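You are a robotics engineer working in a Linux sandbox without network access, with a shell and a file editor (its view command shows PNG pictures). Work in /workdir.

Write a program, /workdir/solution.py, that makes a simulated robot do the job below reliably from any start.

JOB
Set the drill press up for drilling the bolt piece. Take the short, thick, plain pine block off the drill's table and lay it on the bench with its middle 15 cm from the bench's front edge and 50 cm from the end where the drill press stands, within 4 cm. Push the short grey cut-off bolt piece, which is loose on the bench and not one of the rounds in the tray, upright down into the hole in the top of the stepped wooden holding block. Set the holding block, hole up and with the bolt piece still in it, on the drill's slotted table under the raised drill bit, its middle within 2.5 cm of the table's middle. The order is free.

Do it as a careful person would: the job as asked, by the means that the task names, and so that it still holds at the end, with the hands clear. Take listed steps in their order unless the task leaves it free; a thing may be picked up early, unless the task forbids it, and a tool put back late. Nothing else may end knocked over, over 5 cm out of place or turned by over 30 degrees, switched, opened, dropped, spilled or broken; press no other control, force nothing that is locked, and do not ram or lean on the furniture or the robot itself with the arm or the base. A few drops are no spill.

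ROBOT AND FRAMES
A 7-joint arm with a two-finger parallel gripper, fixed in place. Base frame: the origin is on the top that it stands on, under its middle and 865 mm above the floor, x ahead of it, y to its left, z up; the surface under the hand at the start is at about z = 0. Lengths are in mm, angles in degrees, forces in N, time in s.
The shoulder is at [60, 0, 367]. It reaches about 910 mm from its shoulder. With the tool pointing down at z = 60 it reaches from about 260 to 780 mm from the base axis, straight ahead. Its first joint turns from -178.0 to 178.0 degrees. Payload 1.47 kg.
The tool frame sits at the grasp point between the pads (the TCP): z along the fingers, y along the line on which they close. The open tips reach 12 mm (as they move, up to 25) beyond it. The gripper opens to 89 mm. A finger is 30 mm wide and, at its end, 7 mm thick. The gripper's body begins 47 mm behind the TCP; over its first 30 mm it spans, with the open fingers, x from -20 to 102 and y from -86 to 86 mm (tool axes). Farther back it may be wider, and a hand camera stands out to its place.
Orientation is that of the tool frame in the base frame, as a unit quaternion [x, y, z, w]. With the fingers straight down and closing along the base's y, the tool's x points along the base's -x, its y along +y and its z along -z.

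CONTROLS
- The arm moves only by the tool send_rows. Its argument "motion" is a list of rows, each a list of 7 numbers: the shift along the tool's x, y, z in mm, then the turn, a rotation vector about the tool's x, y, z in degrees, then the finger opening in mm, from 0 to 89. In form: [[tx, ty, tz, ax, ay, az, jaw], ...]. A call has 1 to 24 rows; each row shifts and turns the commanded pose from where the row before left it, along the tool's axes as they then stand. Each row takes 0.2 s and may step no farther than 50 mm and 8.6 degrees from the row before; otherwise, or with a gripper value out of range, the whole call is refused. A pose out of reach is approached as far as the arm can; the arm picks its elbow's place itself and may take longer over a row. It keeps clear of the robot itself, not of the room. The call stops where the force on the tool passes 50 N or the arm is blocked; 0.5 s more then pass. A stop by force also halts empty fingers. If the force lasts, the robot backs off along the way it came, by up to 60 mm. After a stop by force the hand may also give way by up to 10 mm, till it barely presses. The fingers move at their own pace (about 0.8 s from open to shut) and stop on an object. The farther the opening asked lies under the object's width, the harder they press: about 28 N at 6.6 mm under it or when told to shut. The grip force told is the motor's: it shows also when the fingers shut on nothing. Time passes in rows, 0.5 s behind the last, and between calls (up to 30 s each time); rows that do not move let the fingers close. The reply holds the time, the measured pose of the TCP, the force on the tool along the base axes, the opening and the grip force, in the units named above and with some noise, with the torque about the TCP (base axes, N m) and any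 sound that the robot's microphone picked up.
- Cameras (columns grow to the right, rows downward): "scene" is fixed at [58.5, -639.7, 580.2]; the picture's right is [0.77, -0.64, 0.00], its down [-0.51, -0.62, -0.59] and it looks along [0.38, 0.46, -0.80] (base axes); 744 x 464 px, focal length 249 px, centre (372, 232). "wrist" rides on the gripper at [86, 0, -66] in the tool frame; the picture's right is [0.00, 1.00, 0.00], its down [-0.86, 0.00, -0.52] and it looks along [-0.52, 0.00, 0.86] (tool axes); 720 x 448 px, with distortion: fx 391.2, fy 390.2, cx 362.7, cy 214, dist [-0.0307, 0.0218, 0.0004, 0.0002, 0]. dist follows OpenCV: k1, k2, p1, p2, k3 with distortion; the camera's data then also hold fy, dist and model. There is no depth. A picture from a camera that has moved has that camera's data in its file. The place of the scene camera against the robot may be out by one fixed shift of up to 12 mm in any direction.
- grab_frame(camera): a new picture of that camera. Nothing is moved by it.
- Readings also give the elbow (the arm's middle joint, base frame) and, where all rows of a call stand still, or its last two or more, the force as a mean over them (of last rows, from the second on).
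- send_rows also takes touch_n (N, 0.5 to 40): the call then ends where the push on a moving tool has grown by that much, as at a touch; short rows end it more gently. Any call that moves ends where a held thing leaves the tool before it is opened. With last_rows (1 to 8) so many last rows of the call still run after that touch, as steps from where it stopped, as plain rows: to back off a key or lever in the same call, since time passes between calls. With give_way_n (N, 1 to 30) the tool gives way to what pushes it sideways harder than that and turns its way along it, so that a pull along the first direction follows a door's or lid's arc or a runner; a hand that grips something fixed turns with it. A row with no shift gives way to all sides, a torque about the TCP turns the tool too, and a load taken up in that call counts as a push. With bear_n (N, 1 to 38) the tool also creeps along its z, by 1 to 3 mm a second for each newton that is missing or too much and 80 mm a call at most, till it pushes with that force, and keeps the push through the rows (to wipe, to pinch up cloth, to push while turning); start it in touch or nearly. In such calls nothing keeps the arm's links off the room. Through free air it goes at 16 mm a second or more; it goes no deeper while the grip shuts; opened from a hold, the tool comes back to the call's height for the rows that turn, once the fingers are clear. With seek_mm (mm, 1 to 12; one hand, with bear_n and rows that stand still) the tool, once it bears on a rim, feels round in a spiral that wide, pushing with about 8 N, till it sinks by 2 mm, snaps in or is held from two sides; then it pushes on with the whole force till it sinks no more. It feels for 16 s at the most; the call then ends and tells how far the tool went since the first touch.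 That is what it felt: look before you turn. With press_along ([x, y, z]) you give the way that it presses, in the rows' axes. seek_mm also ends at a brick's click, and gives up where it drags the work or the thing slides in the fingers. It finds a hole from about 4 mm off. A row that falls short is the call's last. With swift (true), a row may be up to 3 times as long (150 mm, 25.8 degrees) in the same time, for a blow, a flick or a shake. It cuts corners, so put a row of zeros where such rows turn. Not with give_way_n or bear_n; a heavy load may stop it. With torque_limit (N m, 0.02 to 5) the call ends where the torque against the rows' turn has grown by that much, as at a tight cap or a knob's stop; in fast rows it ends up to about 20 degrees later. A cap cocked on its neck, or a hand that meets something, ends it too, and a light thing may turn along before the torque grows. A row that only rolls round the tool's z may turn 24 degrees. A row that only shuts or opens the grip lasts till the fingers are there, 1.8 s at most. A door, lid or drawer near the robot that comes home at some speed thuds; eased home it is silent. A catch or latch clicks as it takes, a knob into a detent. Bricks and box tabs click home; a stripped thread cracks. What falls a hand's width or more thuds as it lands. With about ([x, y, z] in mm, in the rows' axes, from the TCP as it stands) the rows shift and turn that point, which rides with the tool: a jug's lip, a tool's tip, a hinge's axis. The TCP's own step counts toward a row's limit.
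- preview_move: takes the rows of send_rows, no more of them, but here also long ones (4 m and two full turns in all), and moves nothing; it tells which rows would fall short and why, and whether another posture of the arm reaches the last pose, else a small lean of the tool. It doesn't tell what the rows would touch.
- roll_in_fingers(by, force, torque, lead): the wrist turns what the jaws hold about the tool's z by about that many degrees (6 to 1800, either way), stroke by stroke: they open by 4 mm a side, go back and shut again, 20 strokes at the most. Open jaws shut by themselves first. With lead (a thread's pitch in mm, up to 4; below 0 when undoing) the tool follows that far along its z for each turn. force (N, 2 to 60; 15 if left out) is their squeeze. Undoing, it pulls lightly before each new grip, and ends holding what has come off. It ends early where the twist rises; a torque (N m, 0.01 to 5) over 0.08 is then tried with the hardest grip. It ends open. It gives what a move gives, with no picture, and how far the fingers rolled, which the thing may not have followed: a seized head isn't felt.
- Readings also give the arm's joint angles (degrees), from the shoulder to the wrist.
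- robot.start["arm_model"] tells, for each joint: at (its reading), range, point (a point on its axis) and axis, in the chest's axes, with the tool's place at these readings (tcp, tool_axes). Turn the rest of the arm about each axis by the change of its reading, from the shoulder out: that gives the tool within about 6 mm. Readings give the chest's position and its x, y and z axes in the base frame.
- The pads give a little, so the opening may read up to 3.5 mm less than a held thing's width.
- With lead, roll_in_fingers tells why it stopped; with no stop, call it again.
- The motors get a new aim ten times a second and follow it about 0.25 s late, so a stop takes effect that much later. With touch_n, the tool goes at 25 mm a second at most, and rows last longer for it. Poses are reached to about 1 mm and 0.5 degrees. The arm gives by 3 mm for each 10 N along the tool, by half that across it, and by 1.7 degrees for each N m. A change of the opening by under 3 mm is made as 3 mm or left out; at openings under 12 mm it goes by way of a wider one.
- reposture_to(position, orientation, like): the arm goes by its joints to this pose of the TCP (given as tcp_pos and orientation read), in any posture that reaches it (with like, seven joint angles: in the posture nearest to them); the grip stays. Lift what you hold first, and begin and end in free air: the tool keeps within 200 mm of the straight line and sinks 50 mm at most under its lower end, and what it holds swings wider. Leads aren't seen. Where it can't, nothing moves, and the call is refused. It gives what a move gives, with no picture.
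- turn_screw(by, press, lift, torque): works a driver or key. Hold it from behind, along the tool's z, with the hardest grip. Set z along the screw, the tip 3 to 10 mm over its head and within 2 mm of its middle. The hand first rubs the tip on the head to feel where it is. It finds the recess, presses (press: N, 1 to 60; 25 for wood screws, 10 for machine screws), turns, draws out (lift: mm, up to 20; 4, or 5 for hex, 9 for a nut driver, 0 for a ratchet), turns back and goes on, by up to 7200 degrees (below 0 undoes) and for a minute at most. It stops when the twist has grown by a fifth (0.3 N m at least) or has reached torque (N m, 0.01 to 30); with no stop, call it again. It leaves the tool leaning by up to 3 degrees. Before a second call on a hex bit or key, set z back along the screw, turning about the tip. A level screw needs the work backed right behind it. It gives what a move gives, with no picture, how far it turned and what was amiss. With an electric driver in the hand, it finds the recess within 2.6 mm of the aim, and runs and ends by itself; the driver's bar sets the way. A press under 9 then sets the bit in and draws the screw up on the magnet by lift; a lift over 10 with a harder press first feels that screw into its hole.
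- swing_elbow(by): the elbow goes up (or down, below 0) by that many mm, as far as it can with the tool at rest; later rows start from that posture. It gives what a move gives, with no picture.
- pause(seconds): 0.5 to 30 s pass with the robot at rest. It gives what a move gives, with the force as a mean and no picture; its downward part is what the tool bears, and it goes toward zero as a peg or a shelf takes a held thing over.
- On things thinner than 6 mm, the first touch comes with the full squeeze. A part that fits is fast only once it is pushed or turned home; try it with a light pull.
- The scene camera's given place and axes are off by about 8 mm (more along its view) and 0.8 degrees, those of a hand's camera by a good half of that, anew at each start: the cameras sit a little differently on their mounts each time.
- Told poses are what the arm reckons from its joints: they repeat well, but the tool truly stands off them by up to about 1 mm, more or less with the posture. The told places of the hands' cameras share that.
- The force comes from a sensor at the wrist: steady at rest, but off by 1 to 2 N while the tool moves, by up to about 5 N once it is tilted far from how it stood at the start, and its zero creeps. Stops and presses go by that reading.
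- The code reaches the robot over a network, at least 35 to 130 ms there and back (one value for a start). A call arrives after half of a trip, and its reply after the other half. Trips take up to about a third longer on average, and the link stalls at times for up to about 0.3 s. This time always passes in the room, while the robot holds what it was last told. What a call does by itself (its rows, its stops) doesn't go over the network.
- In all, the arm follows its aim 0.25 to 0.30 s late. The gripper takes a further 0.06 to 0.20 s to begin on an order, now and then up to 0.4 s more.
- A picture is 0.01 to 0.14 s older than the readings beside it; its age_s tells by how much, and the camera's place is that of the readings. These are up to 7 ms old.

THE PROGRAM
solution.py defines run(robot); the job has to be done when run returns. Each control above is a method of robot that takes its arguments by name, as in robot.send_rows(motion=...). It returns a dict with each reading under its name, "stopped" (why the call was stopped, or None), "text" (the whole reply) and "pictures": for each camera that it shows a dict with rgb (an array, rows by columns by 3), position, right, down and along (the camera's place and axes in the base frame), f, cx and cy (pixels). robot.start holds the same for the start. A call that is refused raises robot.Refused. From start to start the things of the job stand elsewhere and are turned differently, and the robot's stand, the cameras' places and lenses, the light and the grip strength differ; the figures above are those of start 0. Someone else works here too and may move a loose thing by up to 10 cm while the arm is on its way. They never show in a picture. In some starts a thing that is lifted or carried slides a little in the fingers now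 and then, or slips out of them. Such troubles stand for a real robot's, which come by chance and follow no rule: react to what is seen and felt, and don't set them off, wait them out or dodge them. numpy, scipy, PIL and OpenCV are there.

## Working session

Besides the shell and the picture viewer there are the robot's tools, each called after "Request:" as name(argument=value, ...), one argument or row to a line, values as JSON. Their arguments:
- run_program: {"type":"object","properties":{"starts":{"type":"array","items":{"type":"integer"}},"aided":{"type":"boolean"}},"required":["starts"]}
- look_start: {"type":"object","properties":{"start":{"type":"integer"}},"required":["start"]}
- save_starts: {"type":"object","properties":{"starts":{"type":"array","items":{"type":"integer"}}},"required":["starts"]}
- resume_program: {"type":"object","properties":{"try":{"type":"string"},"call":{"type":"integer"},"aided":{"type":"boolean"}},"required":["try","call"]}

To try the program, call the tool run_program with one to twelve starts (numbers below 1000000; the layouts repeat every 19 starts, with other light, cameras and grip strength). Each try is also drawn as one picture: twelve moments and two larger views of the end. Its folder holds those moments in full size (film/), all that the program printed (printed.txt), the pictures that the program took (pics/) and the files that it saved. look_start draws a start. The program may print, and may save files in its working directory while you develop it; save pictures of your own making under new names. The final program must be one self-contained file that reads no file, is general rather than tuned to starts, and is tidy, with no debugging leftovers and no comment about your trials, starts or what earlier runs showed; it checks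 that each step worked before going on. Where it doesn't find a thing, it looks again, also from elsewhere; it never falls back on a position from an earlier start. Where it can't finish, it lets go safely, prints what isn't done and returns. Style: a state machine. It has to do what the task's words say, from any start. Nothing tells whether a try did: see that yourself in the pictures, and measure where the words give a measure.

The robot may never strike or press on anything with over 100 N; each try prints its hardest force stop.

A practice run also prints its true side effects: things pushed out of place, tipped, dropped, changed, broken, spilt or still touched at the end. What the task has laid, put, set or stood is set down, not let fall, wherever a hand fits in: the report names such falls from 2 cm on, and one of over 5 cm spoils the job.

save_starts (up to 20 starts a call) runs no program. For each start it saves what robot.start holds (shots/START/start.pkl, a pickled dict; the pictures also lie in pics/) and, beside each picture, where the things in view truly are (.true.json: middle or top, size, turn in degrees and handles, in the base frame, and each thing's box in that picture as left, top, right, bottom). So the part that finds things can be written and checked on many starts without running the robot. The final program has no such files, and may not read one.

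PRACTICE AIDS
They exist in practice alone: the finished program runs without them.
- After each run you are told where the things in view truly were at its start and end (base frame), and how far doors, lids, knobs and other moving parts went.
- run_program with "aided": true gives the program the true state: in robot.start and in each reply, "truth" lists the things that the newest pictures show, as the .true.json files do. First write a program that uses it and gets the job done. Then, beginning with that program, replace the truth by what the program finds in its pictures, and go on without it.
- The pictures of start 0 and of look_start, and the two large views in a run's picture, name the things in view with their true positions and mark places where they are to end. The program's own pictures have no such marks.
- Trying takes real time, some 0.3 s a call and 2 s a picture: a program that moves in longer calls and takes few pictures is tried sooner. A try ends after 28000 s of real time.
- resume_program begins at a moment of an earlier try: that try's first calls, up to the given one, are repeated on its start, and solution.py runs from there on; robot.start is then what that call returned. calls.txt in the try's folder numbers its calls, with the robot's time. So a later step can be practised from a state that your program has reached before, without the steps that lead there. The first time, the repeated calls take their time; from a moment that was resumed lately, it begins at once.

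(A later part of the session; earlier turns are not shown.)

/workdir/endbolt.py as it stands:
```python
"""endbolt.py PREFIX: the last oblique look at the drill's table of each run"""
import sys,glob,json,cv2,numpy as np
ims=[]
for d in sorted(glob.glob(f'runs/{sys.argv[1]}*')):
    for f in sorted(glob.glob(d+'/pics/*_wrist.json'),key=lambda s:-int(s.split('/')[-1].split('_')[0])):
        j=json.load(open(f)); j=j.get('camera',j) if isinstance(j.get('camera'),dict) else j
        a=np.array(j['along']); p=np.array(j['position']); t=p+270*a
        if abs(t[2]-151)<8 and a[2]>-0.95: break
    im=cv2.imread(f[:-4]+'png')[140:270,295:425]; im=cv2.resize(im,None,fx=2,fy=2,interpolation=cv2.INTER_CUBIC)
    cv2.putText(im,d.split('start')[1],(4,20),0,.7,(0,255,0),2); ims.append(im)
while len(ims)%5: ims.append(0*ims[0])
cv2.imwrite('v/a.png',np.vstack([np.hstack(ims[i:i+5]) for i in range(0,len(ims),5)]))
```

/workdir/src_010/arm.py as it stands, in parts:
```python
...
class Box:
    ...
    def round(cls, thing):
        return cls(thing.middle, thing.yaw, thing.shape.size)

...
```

View /workdir/runs/037_start144/film.png

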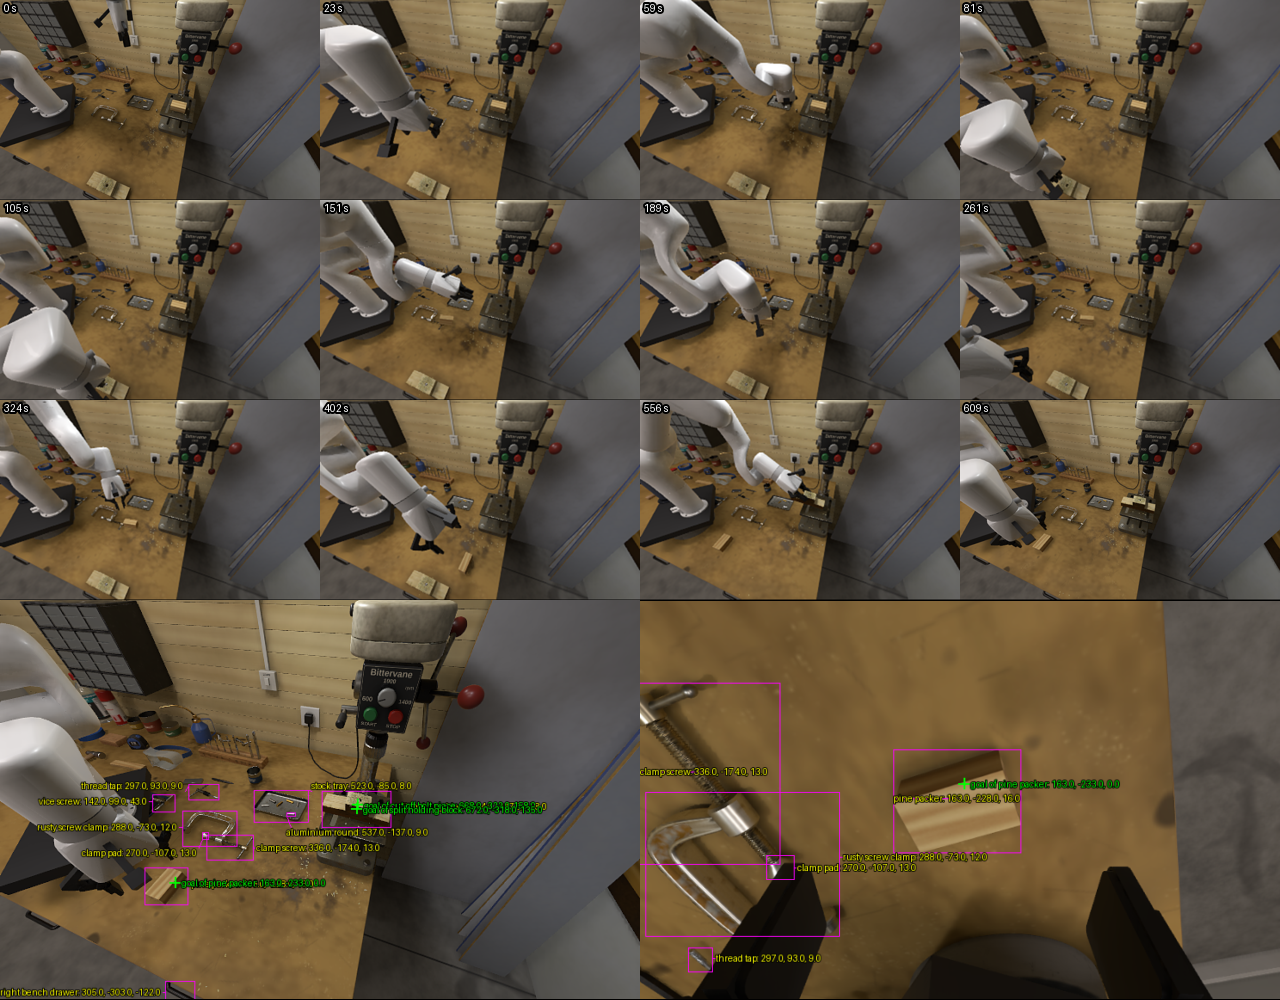

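```bash
cd /workdir && sed -n 120,345p runs/037_start144/calls.txt | cut -c1-170; ls runs/037_start144/pics | grep png | tr '\n' ' '
```

```text
120 159.3 s reposture_to
121 160.8 s reposture_to
122 162.2 s reposture_to
123 163.4 s pause
124 163.5 s grab_frame
125 165.4 s reposture_to
126 166.5 s pause
127 166.6 s grab_frame
128 168.3 s reposture_to
129 169.5 s pause
130 169.6 s grab_frame
131 170.9 s reposture_to
132 172.0 s pause
133 172.1 s grab_frame
134 173.8 s reposture_to
135 174.9 s pause
136 175.0 s grab_frame
137 179.1 s reposture_to
138 180.7 s reposture_to
139 181.8 s pause
140 181.9 s grab_frame
141 184.4 s reposture_to
142 185.5 s pause
143 185.6 s grab_frame
144 188.7 s reposture_to
145 189.8 s pause
146 189.9 s grab_frame
147 191.9 s send_rows
148 193.5 s reposture_to
149 194.7 s reposture_to
150 196.2 s reposture_to
151 197.5 s reposture_to
152 198.6 s reposture_to
153 199.7 s reposture_to
154 200.9 s reposture_to
155 202.5 s send_rows
156 203.4 s send_rows
157 205.7 s send_rows
158 208.1 s send_rows
159 209.5 s reposture_to
160 210.6 s reposture_to
161 211.6 s reposture_to
162 212.7 s reposture_to
163 213.8 s reposture_to
164 215.3 s reposture_to
165 216.9 s reposture_to
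166 219.3 s reposture_to
167 220.6 s send_rows
168 221.7 s pause
169 221.8 s grab_frame
170 223.3 s reposture_to
171 224.4 s pause
172 224.5 s grab_frame
173 227.8 s reposture_to
174 228.9 s pause
175 229.0 s grab_frame
176 230.3 s reposture_to
177 231.5 s reposture_to
178 232.7 s reposture_to
179 233.9 s reposture_to
180 235.0 s reposture_to
181 236.2 s reposture_to
182 237.5 s reposture_to
183 238.3 s send_rows
184 240.8 s send_rows
185 242.5 s send_rows
186 243.4 s send_rows
187 244.4 s send_rows
188 246.8 s send_rows
189 248.6 s send_rows
190 249.8 s reposture_to
191 251.2 s reposture_to
192 252.7 s reposture_to
193 254.5 s reposture_to
194 257.0 s reposture_to
195 258.1 s pause
196 258.2 s grab_frame
197 260.8 s reposture_to
198 261.9 s pause
199 262.1 s grab_frame
200 263.5 s reposture_to
201 264.6 s pause
202 264.7 s grab_frame
203 266.3 s reposture_to
204 267.4 s pause
205 267.5 s grab_frame
206 271.6 s reposture_to
207 273.0 s reposture_to
208 274.1 s pause
209 274.2 s grab_frame
210 275.9 s reposture_to
211 277.0 s pause
212 277.1 s grab_frame
213 279.7 s reposture_to
214 280.8 s pause
215 280.9 s grab_frame
216 282.7 s reposture_to
217 283.8 s pause
218 283.9 s grab_frame
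219 287.3 s reposture_to
220 288.4 s pause
221 288.5 s grab_frame
222 291.3 s reposture_to
223 292.4 s pause
224 292.5 s grab_frame
225 296.5 s reposture_to
226 297.6 s pause
227 297.7 s grab_frame
228 299.2 s send_rows
229 300.8 s reposture_to
230 302.0 s reposture_to
231 303.4 s reposture_to
232 304.7 s reposture_to
233 305.8 s reposture_to
234 306.9 s reposture_to
235 308.1 s reposture_to
236 309.7 s send_rows
237 310.6 s send_rows
238 313.2 s send_rows
239 314.8 s send_rows
240 315.7 s send_rows
241 316.9 s send_rows
242 319.5 s send_rows
243 321.3 s send_rows
244 322.7 s reposture_to
245 323.9 s reposture_to
246 325.1 s reposture_to
247 326.4 s reposture_to
248 328.2 s reposture_to
249 330.3 s reposture_to
250 331.9 s send_rows
251 333.0 s pause
252 333.1 s grab_frame
253 334.5 s reposture_to
254 335.6 s pause
255 335.7 s grab_frame
256 339.5 s reposture_to
257 340.6 s pause
258 340.7 s grab_frame
259 342.3 s send_rows
260 344.4 s reposture_to
261 345.2 s send_rows
262 347.8 s send_rows
263 349.2 s send_rows
264 350.1 s send_rows
265 351.5 s send_rows
266 353.0 s send_rows
267 354.6 s reposture_to
268 357.1 s reposture_to
269 359.3 s send_rows
270 361.6 s send_rows
271 362.9 s send_rows
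272 365.3 s send_rows
273 368.7 s reposture_to
274 370.1 s send_rows
275 371.2 s pause
276 371.3 s grab_frame
277 372.7 s reposture_to
278 373.8 s pause
279 374.0 s grab_frame
280 375.8 s reposture_to
281 377.7 s reposture_to
282 378.8 s pause
283 378.9 s grab_frame
284 380.3 s reposture_to
285 381.5 s reposture_to
286 383.0 s reposture_to
287 384.5 s reposture_to
288 386.0 s reposture_to
289 386.9 s send_rows
290 389.3 s send_rows
291 391.1 s send_rows
292 391.9 s send_rows
293 393.8 s send_rows
294 395.4 s pause
295 396.6 s send_rows
296 398.2 s reposture_to
297 399.7 s reposture_to
298 401.4 s send_rows
299 402.5 s pause
300 402.6 s grab_frame
301 404.8 s reposture_to
302 405.9 s pause
303 406.0 s grab_frame
304 408.6 s reposture_to
305 410.5 s reposture_to
306 411.6 s pause
307 411.7 s grab_frame
308 413.8 s reposture_to
309 415.3 s reposture_to
310 416.9 s reposture_to
311 418.4 s reposture_to
312 420.1 s send_rows
313 420.9 s send_rows
314 423.3 s send_rows
315 425.3 s send_rows
316 426.1 s send_rows
317 427.8 s send_rows
318 429.3 s reposture_to
319 430.9 s reposture_to
320 432.4 s reposture_to
321 433.9 s reposture_to
322 436.1 s send_rows
323 438.1 s send_rows
324 439.3 s send_rows
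325 441.8 s send_rows
326 443.7 s reposture_to
327 445.3 s reposture_to
328 446.4 s pause
329 446.5 s grab_frame
330 448.2 s reposture_to
331 449.3 s pause
332 449.4 s grab_frame
333 451.4 s reposture_to
334 452.6 s pause
335 452.7 s grab_frame
336 454.7 s send_rows
337 456.3 s reposture_to
338 457.6 s reposture_to
339 459.5 s reposture_to
340 460.9 s reposture_to
341 461.7 s send_rows
342 464.1 s send_rows
343 465.9 s send_rows
344 466.7 s send_rows
345 468.4 s send_rows
000_scene.png 000_wrist.png 003_wrist.png 007_wrist.png 011_wrist.png 014_wrist.png 018_wrist.png 021_wrist.png 025_wrist.png 028_wrist.png 032_wrist.png 037_wrist.png 042_wrist.png 045_wrist.png 049_wrist.png 065_wrist.png 080_wrist.png 083_wrist.png 101_wrist.png 107_wrist.png 114_wrist.png 119_wrist.png 123_wrist.png 142_wrist.png 149_wrist.png 152_wrist.png 156_wrist.png 159_wrist.png 162_wrist.png 167_wrist.png 170_wrist.png 174_wrist.png 200_wrist.png 203_wrist.png 206_wrist.png 229_wrist.png 233_wrist.png 236_wrist.png 239_wrist.png 243_wrist.png 247_wrist.png 250_wrist.png 253_wrist.png 256_wrist.png 260_wrist.png 263_wrist.png 290_wrist.png 293_wrist.png 296_wrist.png 316_wrist.png 319_wrist.png 323_wrist.png 342_wrist.png 345_wrist.png 349_wrist.png 372_wrist.png 376_wrist.png 379_wrist.png 400_wrist.png 403_wrist.png 406_wrist.png 425_wrist.png 428_wrist.png 431_wrist.png 435_wrist.png 443_wrist.png 447_wrist.png 469_wrist.png 476_wrist.png 486_wrist.png 489_wrist.png 492_wrist.png 
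```

```bash
cd /workdir && python - <<'E'
import cv2,numpy as np
ims=[]
for n in ['174','200','203','206','263','290','296','316','323']:
    im=cv2.imread(f'runs/037_start144/pics/{n}_wrist.png'); im=cv2.resize(im,(520,324)); cv2.putText(im,n,(5,22),0,.8,(0,255,0),2); ims.append(im)
cv2.imwrite('v/b.png',np.vstack([np.hstack(ims[i:i+3]) for i in (0,3,6)]))
E
grep -n "def \|^class " src/job.py
```

```text
25:class Transfer:
31:    def __init__(self, name, width, grip, goal, then, skew=0):
36:    def grips_like(self, other):
40:def opening(width):
44:def on_table(place):
48:def hover(pose):
53:class Job:
56:    def __init__(self, robot):
65:    def run(self):
77:    def clearance(self, pose, gap=None, ignore=()):
83:    def feasible(self, poses, gap=None, ignore=(), margin=3.0):
88:    def waypoints(self, start, goal):
104:    def tolls(self, poses):
116:    def leg(self, a, from_joints, b, to_joints, least):
129:    def route(self, start, goal):
152:    def go(self, goal):
160:    def view_of(self, target, distance, leans=(31, 20, 42, 10, 55, 0), az=None):
173:    def views_of_table(self):
180:    def fresh_view(self, target, distance):
185:    def search(self, name):
194:    def note(self, name, thing):
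198:    def on_bench(self, place):
202:    def back_off(self):
208:    def next_search(self):
218:    def survey(self):
258:    def fit(self, views, shape, near, reach, yaw=None):
267:    def fit_block(self, views, near, reach):
272:    def fit_pine(self, views, near, reach):
275:    def examine(self, name, thing, view, fit):
285:    def locate_block(self):
304:    def locate_pine(self):
319:    def tell_top(self, pine):
331:    def sight_again(self, name):
347:    def choose(self, *options):
357:    def free_places(self, name, shape, places, yaws, margin):
365:    def handy_places(self, name, shape, turn, reach):
374:    def moves(self, name, grips, goals, then):
385:            def pose(middle, az):
394:    def asides(self, name, grips):
406:    def rightings(self, name, upright, grips):
419:    def block_aside(self):
425:    def pick_up(self):
454:    def step_clear(self, grip):
456:        def crowding(step):
462:    def lower(self, depth, force=8):
467:    def release(self):
474:    def put_down(self):
482:    def put_back(self):
488:    def recover(self):
512:    def support(self, place):
517:    def spots(self, view, z=15.0, level=0.4):
522:    def spot_near(self, view, place, reach):
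526:    def inspect(self, place):
543:    def locate_bolt(self):
554:    def find_bolt(self):
565:    def insertion_azimuth(self, hole, lean):
574:    def insertions(self, bolt):
586:    def insert_bolt(self):
626:    def press_bolt(self):
648:    def bolt_in_hole(self, block, views):
660:    def find_pine(self):
684:    def find_block(self):
696:    def set_on_table(self):
717:    def let_go(self):
723:    def report(self):
730:def run(robot):
```

View /workdir/v/b.png

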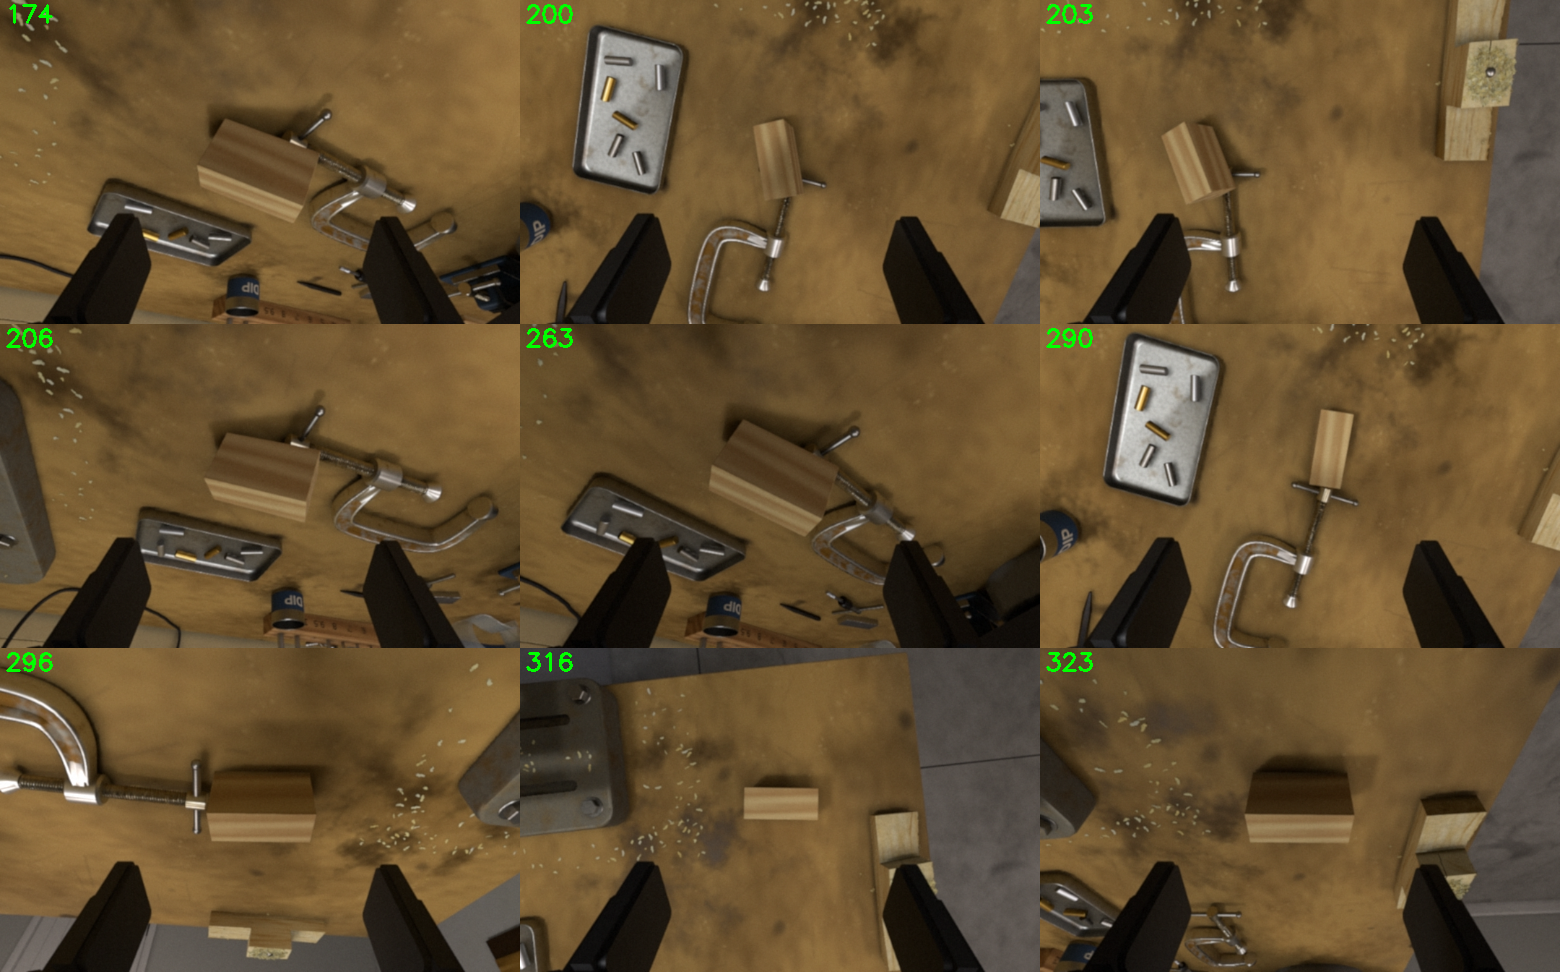

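Request:
run_program(
  starts=[149,150,151,152,153,154,155],
)

```text
start 149: the program ran to its end; ended at 262 s after 195 calls; force stops 0; side effects: none; picture: runs/038_start149/film.png
truly, at the start (base frame, mm): pine packer middle [900.0, 230.0, 151.0], turned 0.0 degrees; cut-off bolt piece middle [615.0, -15.0, 14.0], turned -129.0 degrees; holding block bore top [715.0, -90.0, 23.0], turned 0.0 degrees; split holding block middle [710.0, -89.0, 23.0], turned 0.0 degrees; top of the drill table top [900.0, 250.0, 135.0], turned 0.0 degrees; clamp pad middle [466.0, 115.0, 12.0], slid to 0.0 (shut -34.0, open 58.0); rusty screw clamp middle [455.0, 152.0, 12.0], turned 0.0 degrees; vice screw middle [231.0, 170.0, 43.0], turned to -0.0 degrees (shut -4200.0, open 3540.0); clamp screw middle [561.0, 115.0, 13.0], turned to -0.0 degrees (shut -6120.0, open 10440.0); thread tap middle [345.0, 275.0, 9.0], turned 80.0 degrees; drill vice middle [153.0, 170.0, 28.0], turned 0.0 degrees
truly, at the end (base frame, mm): pine packer middle [479.0, -47.0, 16.0], turned 90.0 degrees; holding block bore top [904.0, 247.0, 158.0], turned 1.0 degrees; split holding block middle [899.0, 248.0, 158.0], turned 1.0 degrees; top of the drill table top [900.0, 250.0, 135.0], turned 0.0 degrees; clamp pad middle [466.0, 115.0, 12.0], slid to 0.0 (shut -34.0, open 58.0); clamp screw middle [561.0, 115.0, 13.0], turned to -0.0 degrees (shut -6120.0, open 10440.0); rusty screw clamp middle [455.0, 152.0, 12.0], turned 0.0 degrees; steel round middle [577.0, 290.0, 9.0], turned 115.0 degrees; vice screw middle [231.0, 170.0, 43.0], turned to -0.0 degrees (shut -4200.0, open 3540.0); thread tap middle [345.0, 275.0, 9.0], turned 80.0 degrees; steel round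 middle [591.0, 319.0, 9.0], turned 75.0 degrees; brass round middle [622.0, 313.0, 9.0], turned 160.0 degrees; stock tray middle [630.0, 310.0, 8.0], turned 0.0 degrees; right bench drawer middle [630.0, 1.0, -122.0], slid to 0.0 (shut 0.0, open 340.0); centre punch middle [350.0, 360.0, 4.0], turned 90.0 degrees; dip pot middle [470.0, 410.0, 25.0], turned 0.0 degrees
truly, parts that move: clamp pad slides from -34 (shut) to 58 (open) mm: 0 at the start, 0 to 0 on the way, 0 at the end; vice screw turns from -4200 (shut) to 3540 (open) degrees: -0 at the start, -0 to -0 on the way, -0 at the end; clamp screw turns from -6120 (shut) to 10440 (open) degrees: -0 at the start, -0 to -0 on the way, -0 at the end; quill lock lever turns from 0 (shut) to 90 (open) degrees: 90 at the start, 90 to 90 on the way, 90 at the end; start button slides from 0 (shut) to 4 (open) mm: -0 at the start, -0 to -0 on the way, -0 at the end; chuck collar turns from 0 (shut) to 360 (open) degrees: -0 at the start, -0 to -0 on the way, -0 at the end; chuck sleeve turns from -290 (shut) to 700 (open) degrees: 0 at the start, 0 to 0 on the way, 0 at the end; speed dial turns from 0 (shut) to 220 (open) degrees: -0 at the start, -0 to -0 on the way, -0 at the end
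pick_up: the pine block has moved
The drill press is set up.

start 150: the program ran to its end; ended at 235 s after 175 calls; force stops 0; side effects: none; picture: runs/038_start150/film.png
truly, at the start (base frame, mm): pine packer middle [693.0, -367.0, 151.0], turned -45.0 degrees; cut-off bolt piece middle [468.0, -340.0, 14.0], turned -18.0 degrees; holding block bore top [434.0, -434.0, 23.0], turned -45.0 degrees; split holding block middle [431.0, -430.0, 23.0], turned -45.0 degrees; top of the drill table top [707.0, -353.0, 135.0], turned -45.0 degrees; quill lock lever middle [646.0, -348.0, 407.0], turned to 90.0 degrees (shut 0.0, open 90.0); start button middle [662.0, -394.0, 424.0], slid to -0.0 (shut 0.0, open 4.0); speed dial middle [671.0, -413.0, 454.0], turned to -0.0 degrees (shut 0.0, open 220.0); stop button middle [691.0, -419.0, 424.0], slid to -0.0 (shut 0.0, open 4.0); quill middle [716.0, -360.0, 427.0], slid to -36.0 (shut -36.0, open 14.0); chuck collar middle [716.0, -360.0, 350.0], turned to -0.0 degrees (shut 0.0, open 360.0); chuck sleeve middle [716.0, -360.0, 326.0], turned to 0.0 degrees (shut -290.0, open 700.0); 9.5 mm drill bit middle [716.0, -360.0, 260.0], turned -45.0 degrees; clamp screw middle [372.0, -209.0, 13.0], turned to -0.0 degrees (shut -6120.0, open 10440.0)
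truly, at the end (base frame, mm): pine packer middle [199.0, -267.0, 16.0], turned -136.0 degrees; holding block bore top [708.0, -359.0, 157.0], turned -44.0 degrees; split holding block middle [705.0, -354.0, 158.0], turned -44.0 degrees; top of the drill table top [707.0, -353.0, 135.0], turned -45.0 degrees; clamp screw middle [372.0, -209.0, 13.0], turned to -0.0 degrees (shut -6120.0, open 10440.0); clamp pad middle [305.0, -142.0, 12.0], slid to 0.0 (shut -34.0, open 58.0); rusty screw clamp middle [323.0, -108.0, 12.0], turned -45.0 degrees; steel round middle [507.0, -97.0, 9.0], turned 70.0 degrees; steel round middle [537.0, -86.0, 9.0], turned 30.0 degrees; aluminium round middle [573.0, -173.0, 9.0], turned 57.0 degrees; brass round middle [555.0, -112.0, 9.0], turned 115.0 degrees; stock tray middle [559.0, -120.0, 8.0], turned -45.0 degrees; vice screw middle [177.0, 63.0, 43.0], turned to -0.0 degrees (shut -4200.0, open 3540.0); thread tap middle [332.0, 57.0, 9.0], turned 35.0 degrees; brass round middle [592.0, -117.0, 9.0], turned 37.0 degrees; quill lock lever middle [646.0, -348.0, 407.0], turned to 90.0 degrees (shut 0.0, open 90.0)
truly, parts that move: quill lock lever turns from 0 (shut) to 90 (open) degrees: 90 at the start, 90 to 90 on the way, 90 at the end; start button slides from 0 (shut) to 4 (open) mm: -0 at the start, -0 to -0 on the way, -0 at the end; speed dial turns from 0 (shut) to 220 (open) degrees: -0 at the start, -0 to -0 on the way, -0 at the end; stop button slides from 0 (shut) to 4 (open) mm: -0 at the start, -0 to -0 on the way, -0 at the end; quill slides from -36 (shut) to 14 (open) mm: -36 at the start, -36 to -36 on the way, -36 at the end; chuck collar turns from 0 (shut) to 360 (open) degrees: -0 at the start, -0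 to -0 on the way, -0 at the end; chuck sleeve turns from -290 (shut) to 700 (open) degrees: 0 at the start, 0 to 0 on the way, 0 at the end; clamp screw turns from -6120 (shut) to 10440 (open) degrees: -0 at the start, -0 to -0 on the way, -0 at the end
The drill press is set up.

start 151: the program ran to its end; ended at 255 s after 178 calls; force stops 0; side effects: none; picture: runs/038_start151/film.png
truly, at the start (base frame, mm): pine packer middle [658.0, -332.0, 151.0], turned -45.0 degrees; cut-off bolt piece middle [404.0, -341.0, 14.0], turned 165.0 degrees; holding block bore top [287.0, -405.0, 23.0], turned -45.0 degrees; split holding block middle [283.0, -401.0, 23.0], turned -45.0 degrees; quill lock lever middle [610.0, -313.0, 407.0], turned to 90.0 degrees (shut 0.0, open 90.0); start button middle [626.0, -359.0, 424.0], slid to -0.0 (shut 0.0, open 4.0); speed dial middle [636.0, -377.0, 454.0], turned to -0.0 degrees (shut 0.0, open 220.0)
truly, at the end (base frame, mm): pine packer middle [166.0, -230.0, 16.0], turned -135.0 degrees; holding block bore top [674.0, -323.0, 157.0], turned -44.0 degrees; split holding block middle [670.0, -318.0, 158.0], turned -44.0 degrees; top of the drill table top [672.0, -318.0, 135.0], turned -45.0 degrees; clamp screw middle [337.0, -174.0, 13.0], turned to -0.0 degrees (shut -6120.0, open 10440.0); clamp pad middle [270.0, -107.0, 12.0], slid to 0.0 (shut -34.0, open 58.0); rusty screw clamp middle [288.0, -73.0, 12.0], turned -45.0 degrees; steel round middle [472.0, -62.0, 9.0], turned 70.0 degrees; aluminium round middle [537.0, -137.0, 9.0], turned 57.0 degrees; brass round middle [519.0, -77.0, 9.0], turned 115.0 degrees; steel round middle [502.0, -51.0, 9.0], turned 30.0 degrees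; stock tray middle [523.0, -85.0, 8.0], turned -45.0 degrees; brass round middle [557.0, -81.0, 9.0], turned 37.0 degrees; aluminium round middle [575.0, -109.0, 9.0], turned 145.0 degrees; right bench drawer middle [305.0, -303.0, -122.0], slid to 0.0 (shut 0.0, open 340.0); quill lock lever middle [610.0, -313.0, 407.0], turned to 90.0 degrees (shut 0.0, open 90.0)
truly, parts that move: quill lock lever turns from 0 (shut) to 90 (open) degrees: 90 at the start, 90 to 90 on the way, 90 at the end; start button slides from 0 (shut) to 4 (open) mm: -0 at the start, -0 to -0 on the way, -0 at the end; speed dial turns from 0 (shut) to 220 (open) degrees: -0 at the start, -0 to -0 on the way, -0 at the end; stop button slides from 0 (shut) to 4 (open) mm: -0 at the start, -0 to -0 on the way, -0 at the end; quill slides from -36 (shut) to 14 (open) mm: -36 at the start, -36 to -36 on the way, -36 at the end; chuck collar turns from 0 (shut) to 360 (open) degrees: -0 at the start, -0 to -0 on the way, -0 at the end; chuck sleeve turns from -290 (shut) to 700 (open) degrees: 0 at the start, 0 to 0 on the way, 0 at the end; feed handle turns from -122 (shut) to 48 (open) degrees: -121.3 at the start, -121.3 to -121.3 on the way, -121.3 at the end
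The drill press is set up.

start 152: the program ran to its end; ended at 246 s after 178 calls; force stops 0; side effects: none; picture: runs/038_start152/film.png
truly, at the start (base frame, mm): pine packer middle [728.0, -403.0, 151.0], turned -45.0 degrees; cut-off bolt piece middle [544.0, -384.0, 14.0], turned -86.0 degrees; holding block bore top [444.0, -434.0, 23.0], turned -45.0 degrees; split holding block middle [441.0, -430.0, 23.0], turned -45.0 degrees; top of the drill table top [743.0, -389.0, 135.0], turned -45.0 degrees; clamp pad middle [340.0, -178.0, 12.0], slid to 0.0 (shut -34.0, open 58.0); clamp screw middle [407.0, -244.0, 13.0], turned to -0.0 degrees (shut -6120.0, open 10440.0)
truly, at the end (base frame, mm): pine packer middle [234.0, -298.0, 16.0], turned 45.0 degrees; holding block bore top [744.0, -392.0, 157.0], turned -44.0 degrees; split holding block middle [741.0, -388.0, 158.0], turned -44.0 degrees; top of the drill table top [743.0, -389.0, 135.0], turned -45.0 degrees; clamp screw middle [407.0, -244.0, 13.0], turned to -0.0 degrees (shut -6120.0, open 10440.0); clamp pad middle [340.0, -178.0, 12.0], slid to 0.0 (shut -34.0, open 58.0); rusty screw clamp middle [358.0, -143.0, 12.0], turned -45.0 degrees; steel round middle [542.0, -132.0, 9.0], turned 70.0 degrees; steel round middle [572.0, -122.0, 9.0], turned 30.0 degrees; brass round middle [590.0, -148.0, 9.0], turned 115.0 degrees; aluminium round middle [608.0, -208.0, 9.0], turned 57.0 degrees; stock tray middle [594.0, -155.0, 8.0], turned -45.0 degrees; vice screw middle [213.0, 28.0, 43.0], turned to -0.0 degrees (shut -4200.0, open 3540.0); thread tap middle [368.0, 22.0, 9.0], turned 35.0 degrees; right bench drawer middle [376.0, -374.0, -122.0], slid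 to 0.0 (shut 0.0, open 340.0); quill lock lever middle [681.0, -384.0, 407.0], turned to 90.0 degrees (shut 0.0, open 90.0)
truly, parts that move: clamp pad slides from -34 (shut) to 58 (open) mm: 0 at the start, 0 to 0 on the way, 0 at the end; clamp screw turns from -6120 (shut) to 10440 (open) degrees: -0 at the start, -0 to -0 on the way, -0 at the end; quill lock lever turns from 0 (shut) to 90 (open) degrees: 90 at the start, 90 to 90 on the way, 90 at the end; start button slides from 0 (shut) to 4 (open) mm: -0 at the start, -0 to -0 on the way, -0 at the end; speed dial turns from 0 (shut) to 220 (open) degrees: -0 at the start, -0 to -0 on the way, -0 at the end; stop button slides from 0 (shut) to 4 (open) mm: -0 at the start, -0 to -0 on the way, -0 at the end; chuck collar turns from 0 (shut) to 360 (open) degrees: -0 at the start, -0 to -0 on the way, -0 at the end; chuck sleeve turns from -290 (shut) to 700 (open) degrees: 0 at the start, 0 to 0 on the way, 0 at the end
The drill press is set up.

start 153: the program ran to its end; ended at 251 s after 193 calls; force stops 0; side effects: none; picture: runs/038_start153/film.png
truly, at the start (base frame, mm): pine packer middle [764.0, -367.0, 151.0], turned -45.0 degrees; workbench top [184.0, 240.0, 0.0], turned -45.0 degrees; cut-off bolt piece middle [325.0, -365.0, 14.0], turned -178.0 degrees; holding block bore top [407.0, -510.0, 23.0], turned -45.0 degrees; split holding block middle [403.0, -505.0, 23.0], turned -45.0 degrees; top of the drill table top [778.0, -353.0, 135.0], turned -45.0 degrees; quill lock lever middle [716.0, -348.0, 407.0], turned to 90.0 degrees (shut 0.0, open 90.0); start button middle [733.0, -394.0, 424.0], slid to -0.0 (shut 0.0, open 4.0); clamp pad middle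 [376.0, -142.0, 12.0], slid to 0.0 (shut -34.0, open 58.0); rusty screw clamp middle [394.0, -108.0, 12.0], turned -45.0 degrees; clamp screw middle [443.0, -209.0, 13.0], turned to -0.0 degrees (shut -6120.0, open 10440.0); speed dial middle [742.0, -413.0, 454.0], turned to -0.0 degrees (shut 0.0, open 220.0)
truly, at the end (base frame, mm): pine packer middle [272.0, -264.0, 16.0], turned -135.0 degrees; workbench top [184.0, 240.0, 0.0], turned -45.0 degrees; holding block bore top [779.0, -357.0, 158.0], turned -44.0 degrees; split holding block middle [776.0, -353.0, 158.0], turned -44.0 degrees; top of the drill table top [778.0, -353.0, 135.0], turned -45.0 degrees; clamp screw middle [443.0, -209.0, 13.0], turned to -0.0 degrees (shut -6120.0, open 10440.0); clamp pad middle [376.0, -142.0, 12.0], slid to 0.0 (shut -34.0, open 58.0); rusty screw clamp middle [394.0, -108.0, 12.0], turned -45.0 degrees; steel round middle [578.0, -97.0, 9.0], turned 70.0 degrees; steel round middle [608.0, -86.0, 9.0], turned 30.0 degrees; stock tray middle [629.0, -120.0, 8.0], turned -45.0 degrees; thread tap middle [403.0, 57.0, 9.0], turned 35.0 degrees; vice screw middle [248.0, 63.0, 43.0], turned to -0.0 degrees (shut -4200.0, open 3540.0); right bench drawer middle [411.0, -339.0, -122.0], slid to 0.0 (shut 0.0, open 340.0); quill lock lever middle [716.0, -348.0, 407.0], turned to 90.0 degrees (shut 0.0, open 90.0); centre punch middle [467.0, 113.0, 4.0], turned 45.0 degrees
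truly, parts that move: quill lock lever turns from 0 (shut) to 90 (open) degrees: 90 at the start, 90 to 90 on the way, 90 at the end; start button slides from 0 (shut) to 4 (open) mm: -0 at the start, -0 to -0 on the way, -0 at the end; clamp pad slides from -34 (shut) to 58 (open) mm: 0 at the start, 0 to 0 on the way, 0 at the end; clamp screw turns from -6120 (shut) to 10440 (open) degrees: -0 at the start, -0 to -0 on the way, -0 at the end; speed dial turns from 0 (shut) to 220 (open) degrees: -0 at the start, -0 to -0 on the way, -0 at the end; stop button slides from 0 (shut) to 4 (open) mm: -0 at the start, -0 to -0 on the way, -0 at the end; chuck collar turns from 0 (shut) to 360 (open) degrees: -0 at the start, -0 to -0 on the way, -0 at the end; chuck sleeve turns from -290 (shut) to 700 (open) degrees: 0 at the start, 0 to 0 on the way, 0 at the end
pick_up: the pine block has moved
The drill press is set up.

start 154: the program ran to its end; ended at 254 s after 180 calls; force stops 0; side effects: none; picture: runs/038_start154/film.png
truly, at the start (base frame, mm): pine packer middle [799.0, -403.0, 151.0], turned -45.0 degrees; workbench top [219.0, 205.0, 0.0], turned -45.0 degrees; cut-off bolt piece middle [373.0, -278.0, 14.0], turned -169.0 degrees; holding block bore top [454.0, -597.0, 23.0], turned -45.0 degrees; split holding block middle [451.0, -592.0, 23.0], turned -45.0 degrees; top of the drill table top [813.0, -389.0, 135.0], turned -45.0 degrees; quill lock lever middle [752.0, -384.0, 407.0], turned to 90.0 degrees (shut 0.0, open 90.0); clamp pad middle [411.0, -178.0, 12.0], slid to 0.0 (shut -34.0, open 58.0); clamp screw middle [478.0, -244.0, 13.0], turned to -0.0 degrees (shut -6120.0, open 10440.0); rusty screw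 clamp middle [429.0, -143.0, 12.0], turned -45.0 degrees
truly, at the end (base frame, mm): pine packer middle [306.0, -299.0, 16.0], turned 45.0 degrees; workbench top [219.0, 205.0, 0.0], turned -45.0 degrees; holding block bore top [814.0, -392.0, 157.0], turned -44.0 degrees; split holding block middle [811.0, -388.0, 158.0], turned -44.0 degrees; top of the drill table top [813.0, -389.0, 135.0], turned -45.0 degrees; clamp pad middle [411.0, -178.0, 12.0], slid to 0.0 (shut -34.0, open 58.0); clamp screw middle [478.0, -244.0, 13.0], turned to -0.0 degrees (shut -6120.0, open 10440.0); rusty screw clamp middle [429.0, -143.0, 12.0], turned -45.0 degrees; steel round middle [613.0, -132.0, 9.0], turned 70.0 degrees; vice screw middle [283.0, 28.0, 43.0], turned to -0.0 degrees (shut -4200.0, open 3540.0); thread tap middle [438.0, 22.0, 9.0], turned 35.0 degrees; steel round middle [643.0, -122.0, 9.0], turned 30.0 degrees; brass round middle [661.0, -147.0, 9.0], turned 115.0 degrees; stock tray middle [665.0, -155.0, 8.0], turned -45.0 degrees; aluminium round middle [679.0, -208.0, 9.0], turned 57.0 degrees; brass round middle [698.0, -152.0, 9.0], turned 37.0 degrees
truly, parts that move: quill lock lever turns from 0 (shut) to 90 (open) degrees: 90 at the start, 90 to 90 on the way, 90 at the end; clamp pad slides from -34 (shut) to 58 (open) mm: 0 at the start, 0 to 0 on the way, 0 at the end; clamp screw turns from -6120 (shut) to 10440 (open) degrees: -0 at the start, -0 to -0 on the way, -0 at the end; vice screw turns from -4200 (shut) to 3540 (open) degrees: -0 at the start, -0 to -0 on the way, -0 at the end; work lamp button slides from 0 (shut) to 3 (open) mm: -0 at the start, -0 to -0 on the way, -0 at the end; chuck sleeve turns from -290 (shut)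 to 700 (open) degrees: 0 at the start, 0 to 0 on the way, 0 at the end; drill table turns from 0 (shut) to 60 (open) degrees: 0 at the start, 0 to 0 on the way, -0 at the end; chuck collar turns from 0 (shut) to 360 (open) degrees: -0 at the start, -0 to -0 on the way, -0 at the end
The drill press is set up.

start 155: the program ran to its end; ended at 228 s after 174 calls; force stops 0; side effects: none; picture: runs/038_start155/film.png
truly, at the start (base frame, mm): pine packer middle [764.0, -367.0, 151.0], turned -45.0 degrees; workbench top [184.0, 240.0, 0.0], turned -45.0 degrees; cut-off bolt piece middle [368.0, -230.0, 14.0], turned 35.0 degrees; holding block bore top [463.0, -326.0, 23.0], turned -45.0 degrees; split holding block middle [460.0, -321.0, 23.0], turned -45.0 degrees; top of the drill table top [778.0, -353.0, 135.0], turned -45.0 degrees; quill lock lever middle [716.0, -348.0, 407.0], turned to 90.0 degrees (shut 0.0, open 90.0); start button middle [733.0, -394.0, 424.0], slid to -0.0 (shut 0.0, open 4.0); clamp screw middle [443.0, -209.0, 13.0], turned to -0.0 degrees (shut -6120.0, open 10440.0); speed dial middle [742.0, -413.0, 454.0], turned to -0.0 degrees (shut 0.0, open 220.0); clamp pad middle [376.0, -142.0, 12.0], slid to 0.0 (shut -34.0, open 58.0); chuck collar middle [787.0, -360.0, 350.0], turned to -0.0 degrees (shut 0.0, open 360.0); stop button middle [762.0, -419.0, 424.0], slid to -0.0 (shut 0.0, open 4.0); chuck sleeve middle [787.0, -360.0, 326.0], turned to 0.0 degrees (shut -290.0, open 700.0); 9.5 mm drill bit middle [787.0, -360.0, 260.0], turned -45.0 degrees; rusty screw clamp middle [394.0, -108.0, 12.0], turned -45.0 degrees
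truly, at the end (base frame, mm): pine packer middle [271.0, -266.0, 16.0], turned -136.0 degrees; workbench top [184.0, 240.0, 0.0], turned -45.0 degrees; holding block bore top [778.0, -356.0, 157.0], turned -44.0 degrees; split holding block middle [775.0, -352.0, 158.0], turned -44.0 degrees; top of the drill table top [778.0, -353.0, 135.0], turned -45.0 degrees; clamp screw middle [443.0, -209.0, 13.0], turned to -0.0 degrees (shut -6120.0, open 10440.0); clamp pad middle [376.0, -142.0, 12.0], slid to 0.0 (shut -34.0, open 58.0); rusty screw clamp middle [394.0, -108.0, 12.0], turned -45.0 degrees; steel round middle [578.0, -97.0, 9.0], turned 70.0 degrees; steel round middle [608.0, -86.0, 9.0], turned 30.0 degrees; stock tray middle [629.0, -120.0, 8.0], turned -45.0 degrees; thread tap middle [403.0, 57.0, 9.0], turned 35.0 degrees; vice screw middle [248.0, 63.0, 43.0], turned to -0.0 degrees (shut -4200.0, open 3540.0); right bench drawer middle [411.0, -339.0, -122.0], slid to 0.0 (shut 0.0, open 340.0); quill lock lever middle [716.0, -348.0, 407.0], turned to 90.0 degrees (shut 0.0, open 90.0); centre punch middle [467.0, 113.0, 4.0], turned 45.0 degrees
truly, parts that move: quill lock lever turns from 0 (shut) to 90 (open) degrees: 90 at the start, 90 to 90 on the way, 90 at the end; start button slides from 0 (shut) to 4 (open) mm: -0 at the start, -0 to -0 on the way, -0 at the end; clamp screw turns from -6120 (shut) to 10440 (open) degrees: -0 at the start, -0 to -0 on the way, -0 at the end; speed dial turns from 0 (shut) to 220 (open) degrees: -0 at the start, -0 to -0 on the way, -0 at the end; clamp pad slides from -34 (shut) to 58 (open) mm: 0 at the start, 0 to 0 on the way, 0 at the end; chuck collar turns from 0 (shut) to 360 (open) degrees: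 -0 at the start, -0 to -0 on the way, -0 at the end; stop button slides from 0 (shut) to 4 (open) mm: -0 at the start, -0 to -0 on the way, -0 at the end; chuck sleeve turns from -290 (shut) to 700 (open) degrees: 0 at the start, 0 to 0 on the way, 0 at the end
The drill press is set up.
```

```bash
cd /workdir && python endbolt.py 038 && cmp solution.py solution_036.py && cmp solution.py runs/038_start155/solution.py && echo same && python - <<'E'
import numpy as np,cv2,glob
# goal of the pine in the drill table's frame, from the marked picture of try 144
def R(d): a=np.radians(d); return np.array([[np.cos(a),-np.sin(a)],[np.sin(a),np.cos(a)]])
g=R(45)@(np.array([163,-233.])-[672,-318]); print(g)
rows={149:((479,-47),(899,248),(900,250),0),150:((199,-267),(705,-354),(707,-353),-45),151:((166,-230),(670,-318),(672,-318),-45),152:((234,-298),(741,-388),(743,-389),-45),153:((272,-264),(776,-353),(778,-353),-45),154:((306,-299),(811,-388),(813,-389),-45),155:((271,-266),(775,-352),(778,-353),-45)}
for s,(p,b,t,y) in rows.items(): print(s,round(np.linalg.norm(np.array(p)-(t+R(y)@g)),1),round(np.linalg.norm(np.subtract(b,t)),1))
ims=[cv2.resize(cv2.imread(d+'/film.png')[600:1000,:640],(325,203)) for d in sorted(glob.glob('runs/038*'))]; ims.append(0*ims[0])
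a=cv2.imread('v/a.png'); cv2.imwrite('v/c.png',np.vstack([a,np.hstack(ims[:4]),np.hstack(ims[4:])]))
E
grep -nE "open\(|imread|imwrite|pickle|truth|np\.load|np\.save|^import|^from" solution.py; grep -niE "#.*(start [0-9]|trial|\btry [0-9]|earlier run|debug)" solution.py; grep -n "print(" solution.py
```

```text
same
[-420.02142802 -299.81327522]
149 3.0 2.2
150 1.4 2.2
151 4.2 2.0
152 6.0 2.2
153 5.0 2.0
154 5.4 2.2
155 2.8 3.2
7:import collections
8:import functools
9:import itertools
11:import cv2
12:import numpy as np
13:from scipy.optimize import least_squares
14:from scipy.sparse.csgraph import dijkstra
15:from scipy.spatial.distance import cdist
16:from scipy.spatial.transform import Rotation
802:    def open(self, jaw):
808:        self.open(0)
990:                    self.arm.open(89)
1043:        arm.open(89)
1251:        arm.open(t.opening)
1292:        arm.open(opening(load.width))
1326:            self.arm.open(opening(self.arm.gap))
1443:        arm.open(18)
1450:        arm.open(0)
893:                print(f"{state.__name__}: {setback}")
1548:        print("Not done: " + "; ".join(undone) if undone else "The drill press is set up.")
1557:            print(f"stopped: {trouble}")
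```

View /workdir/v/c.png

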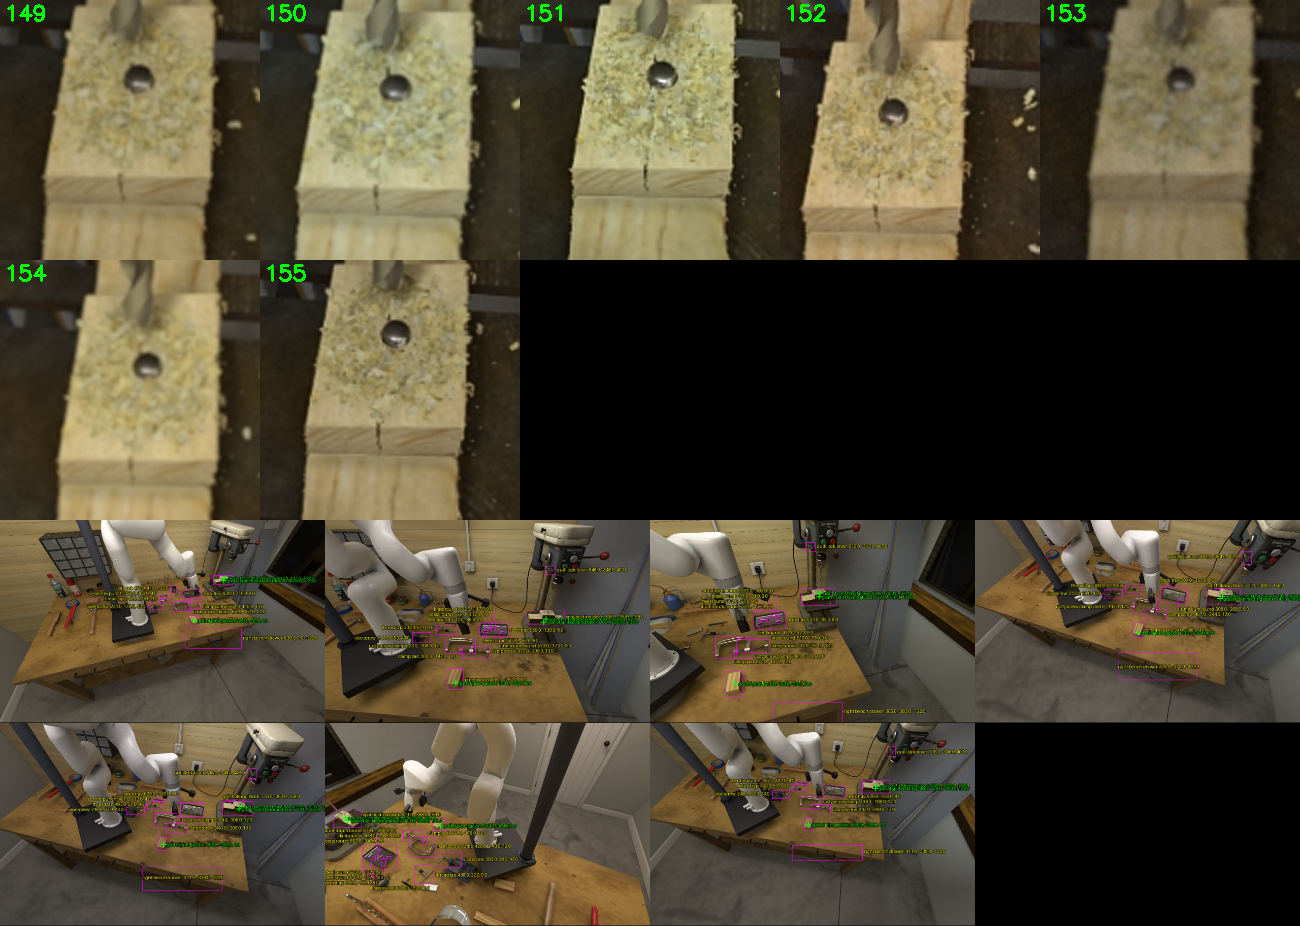

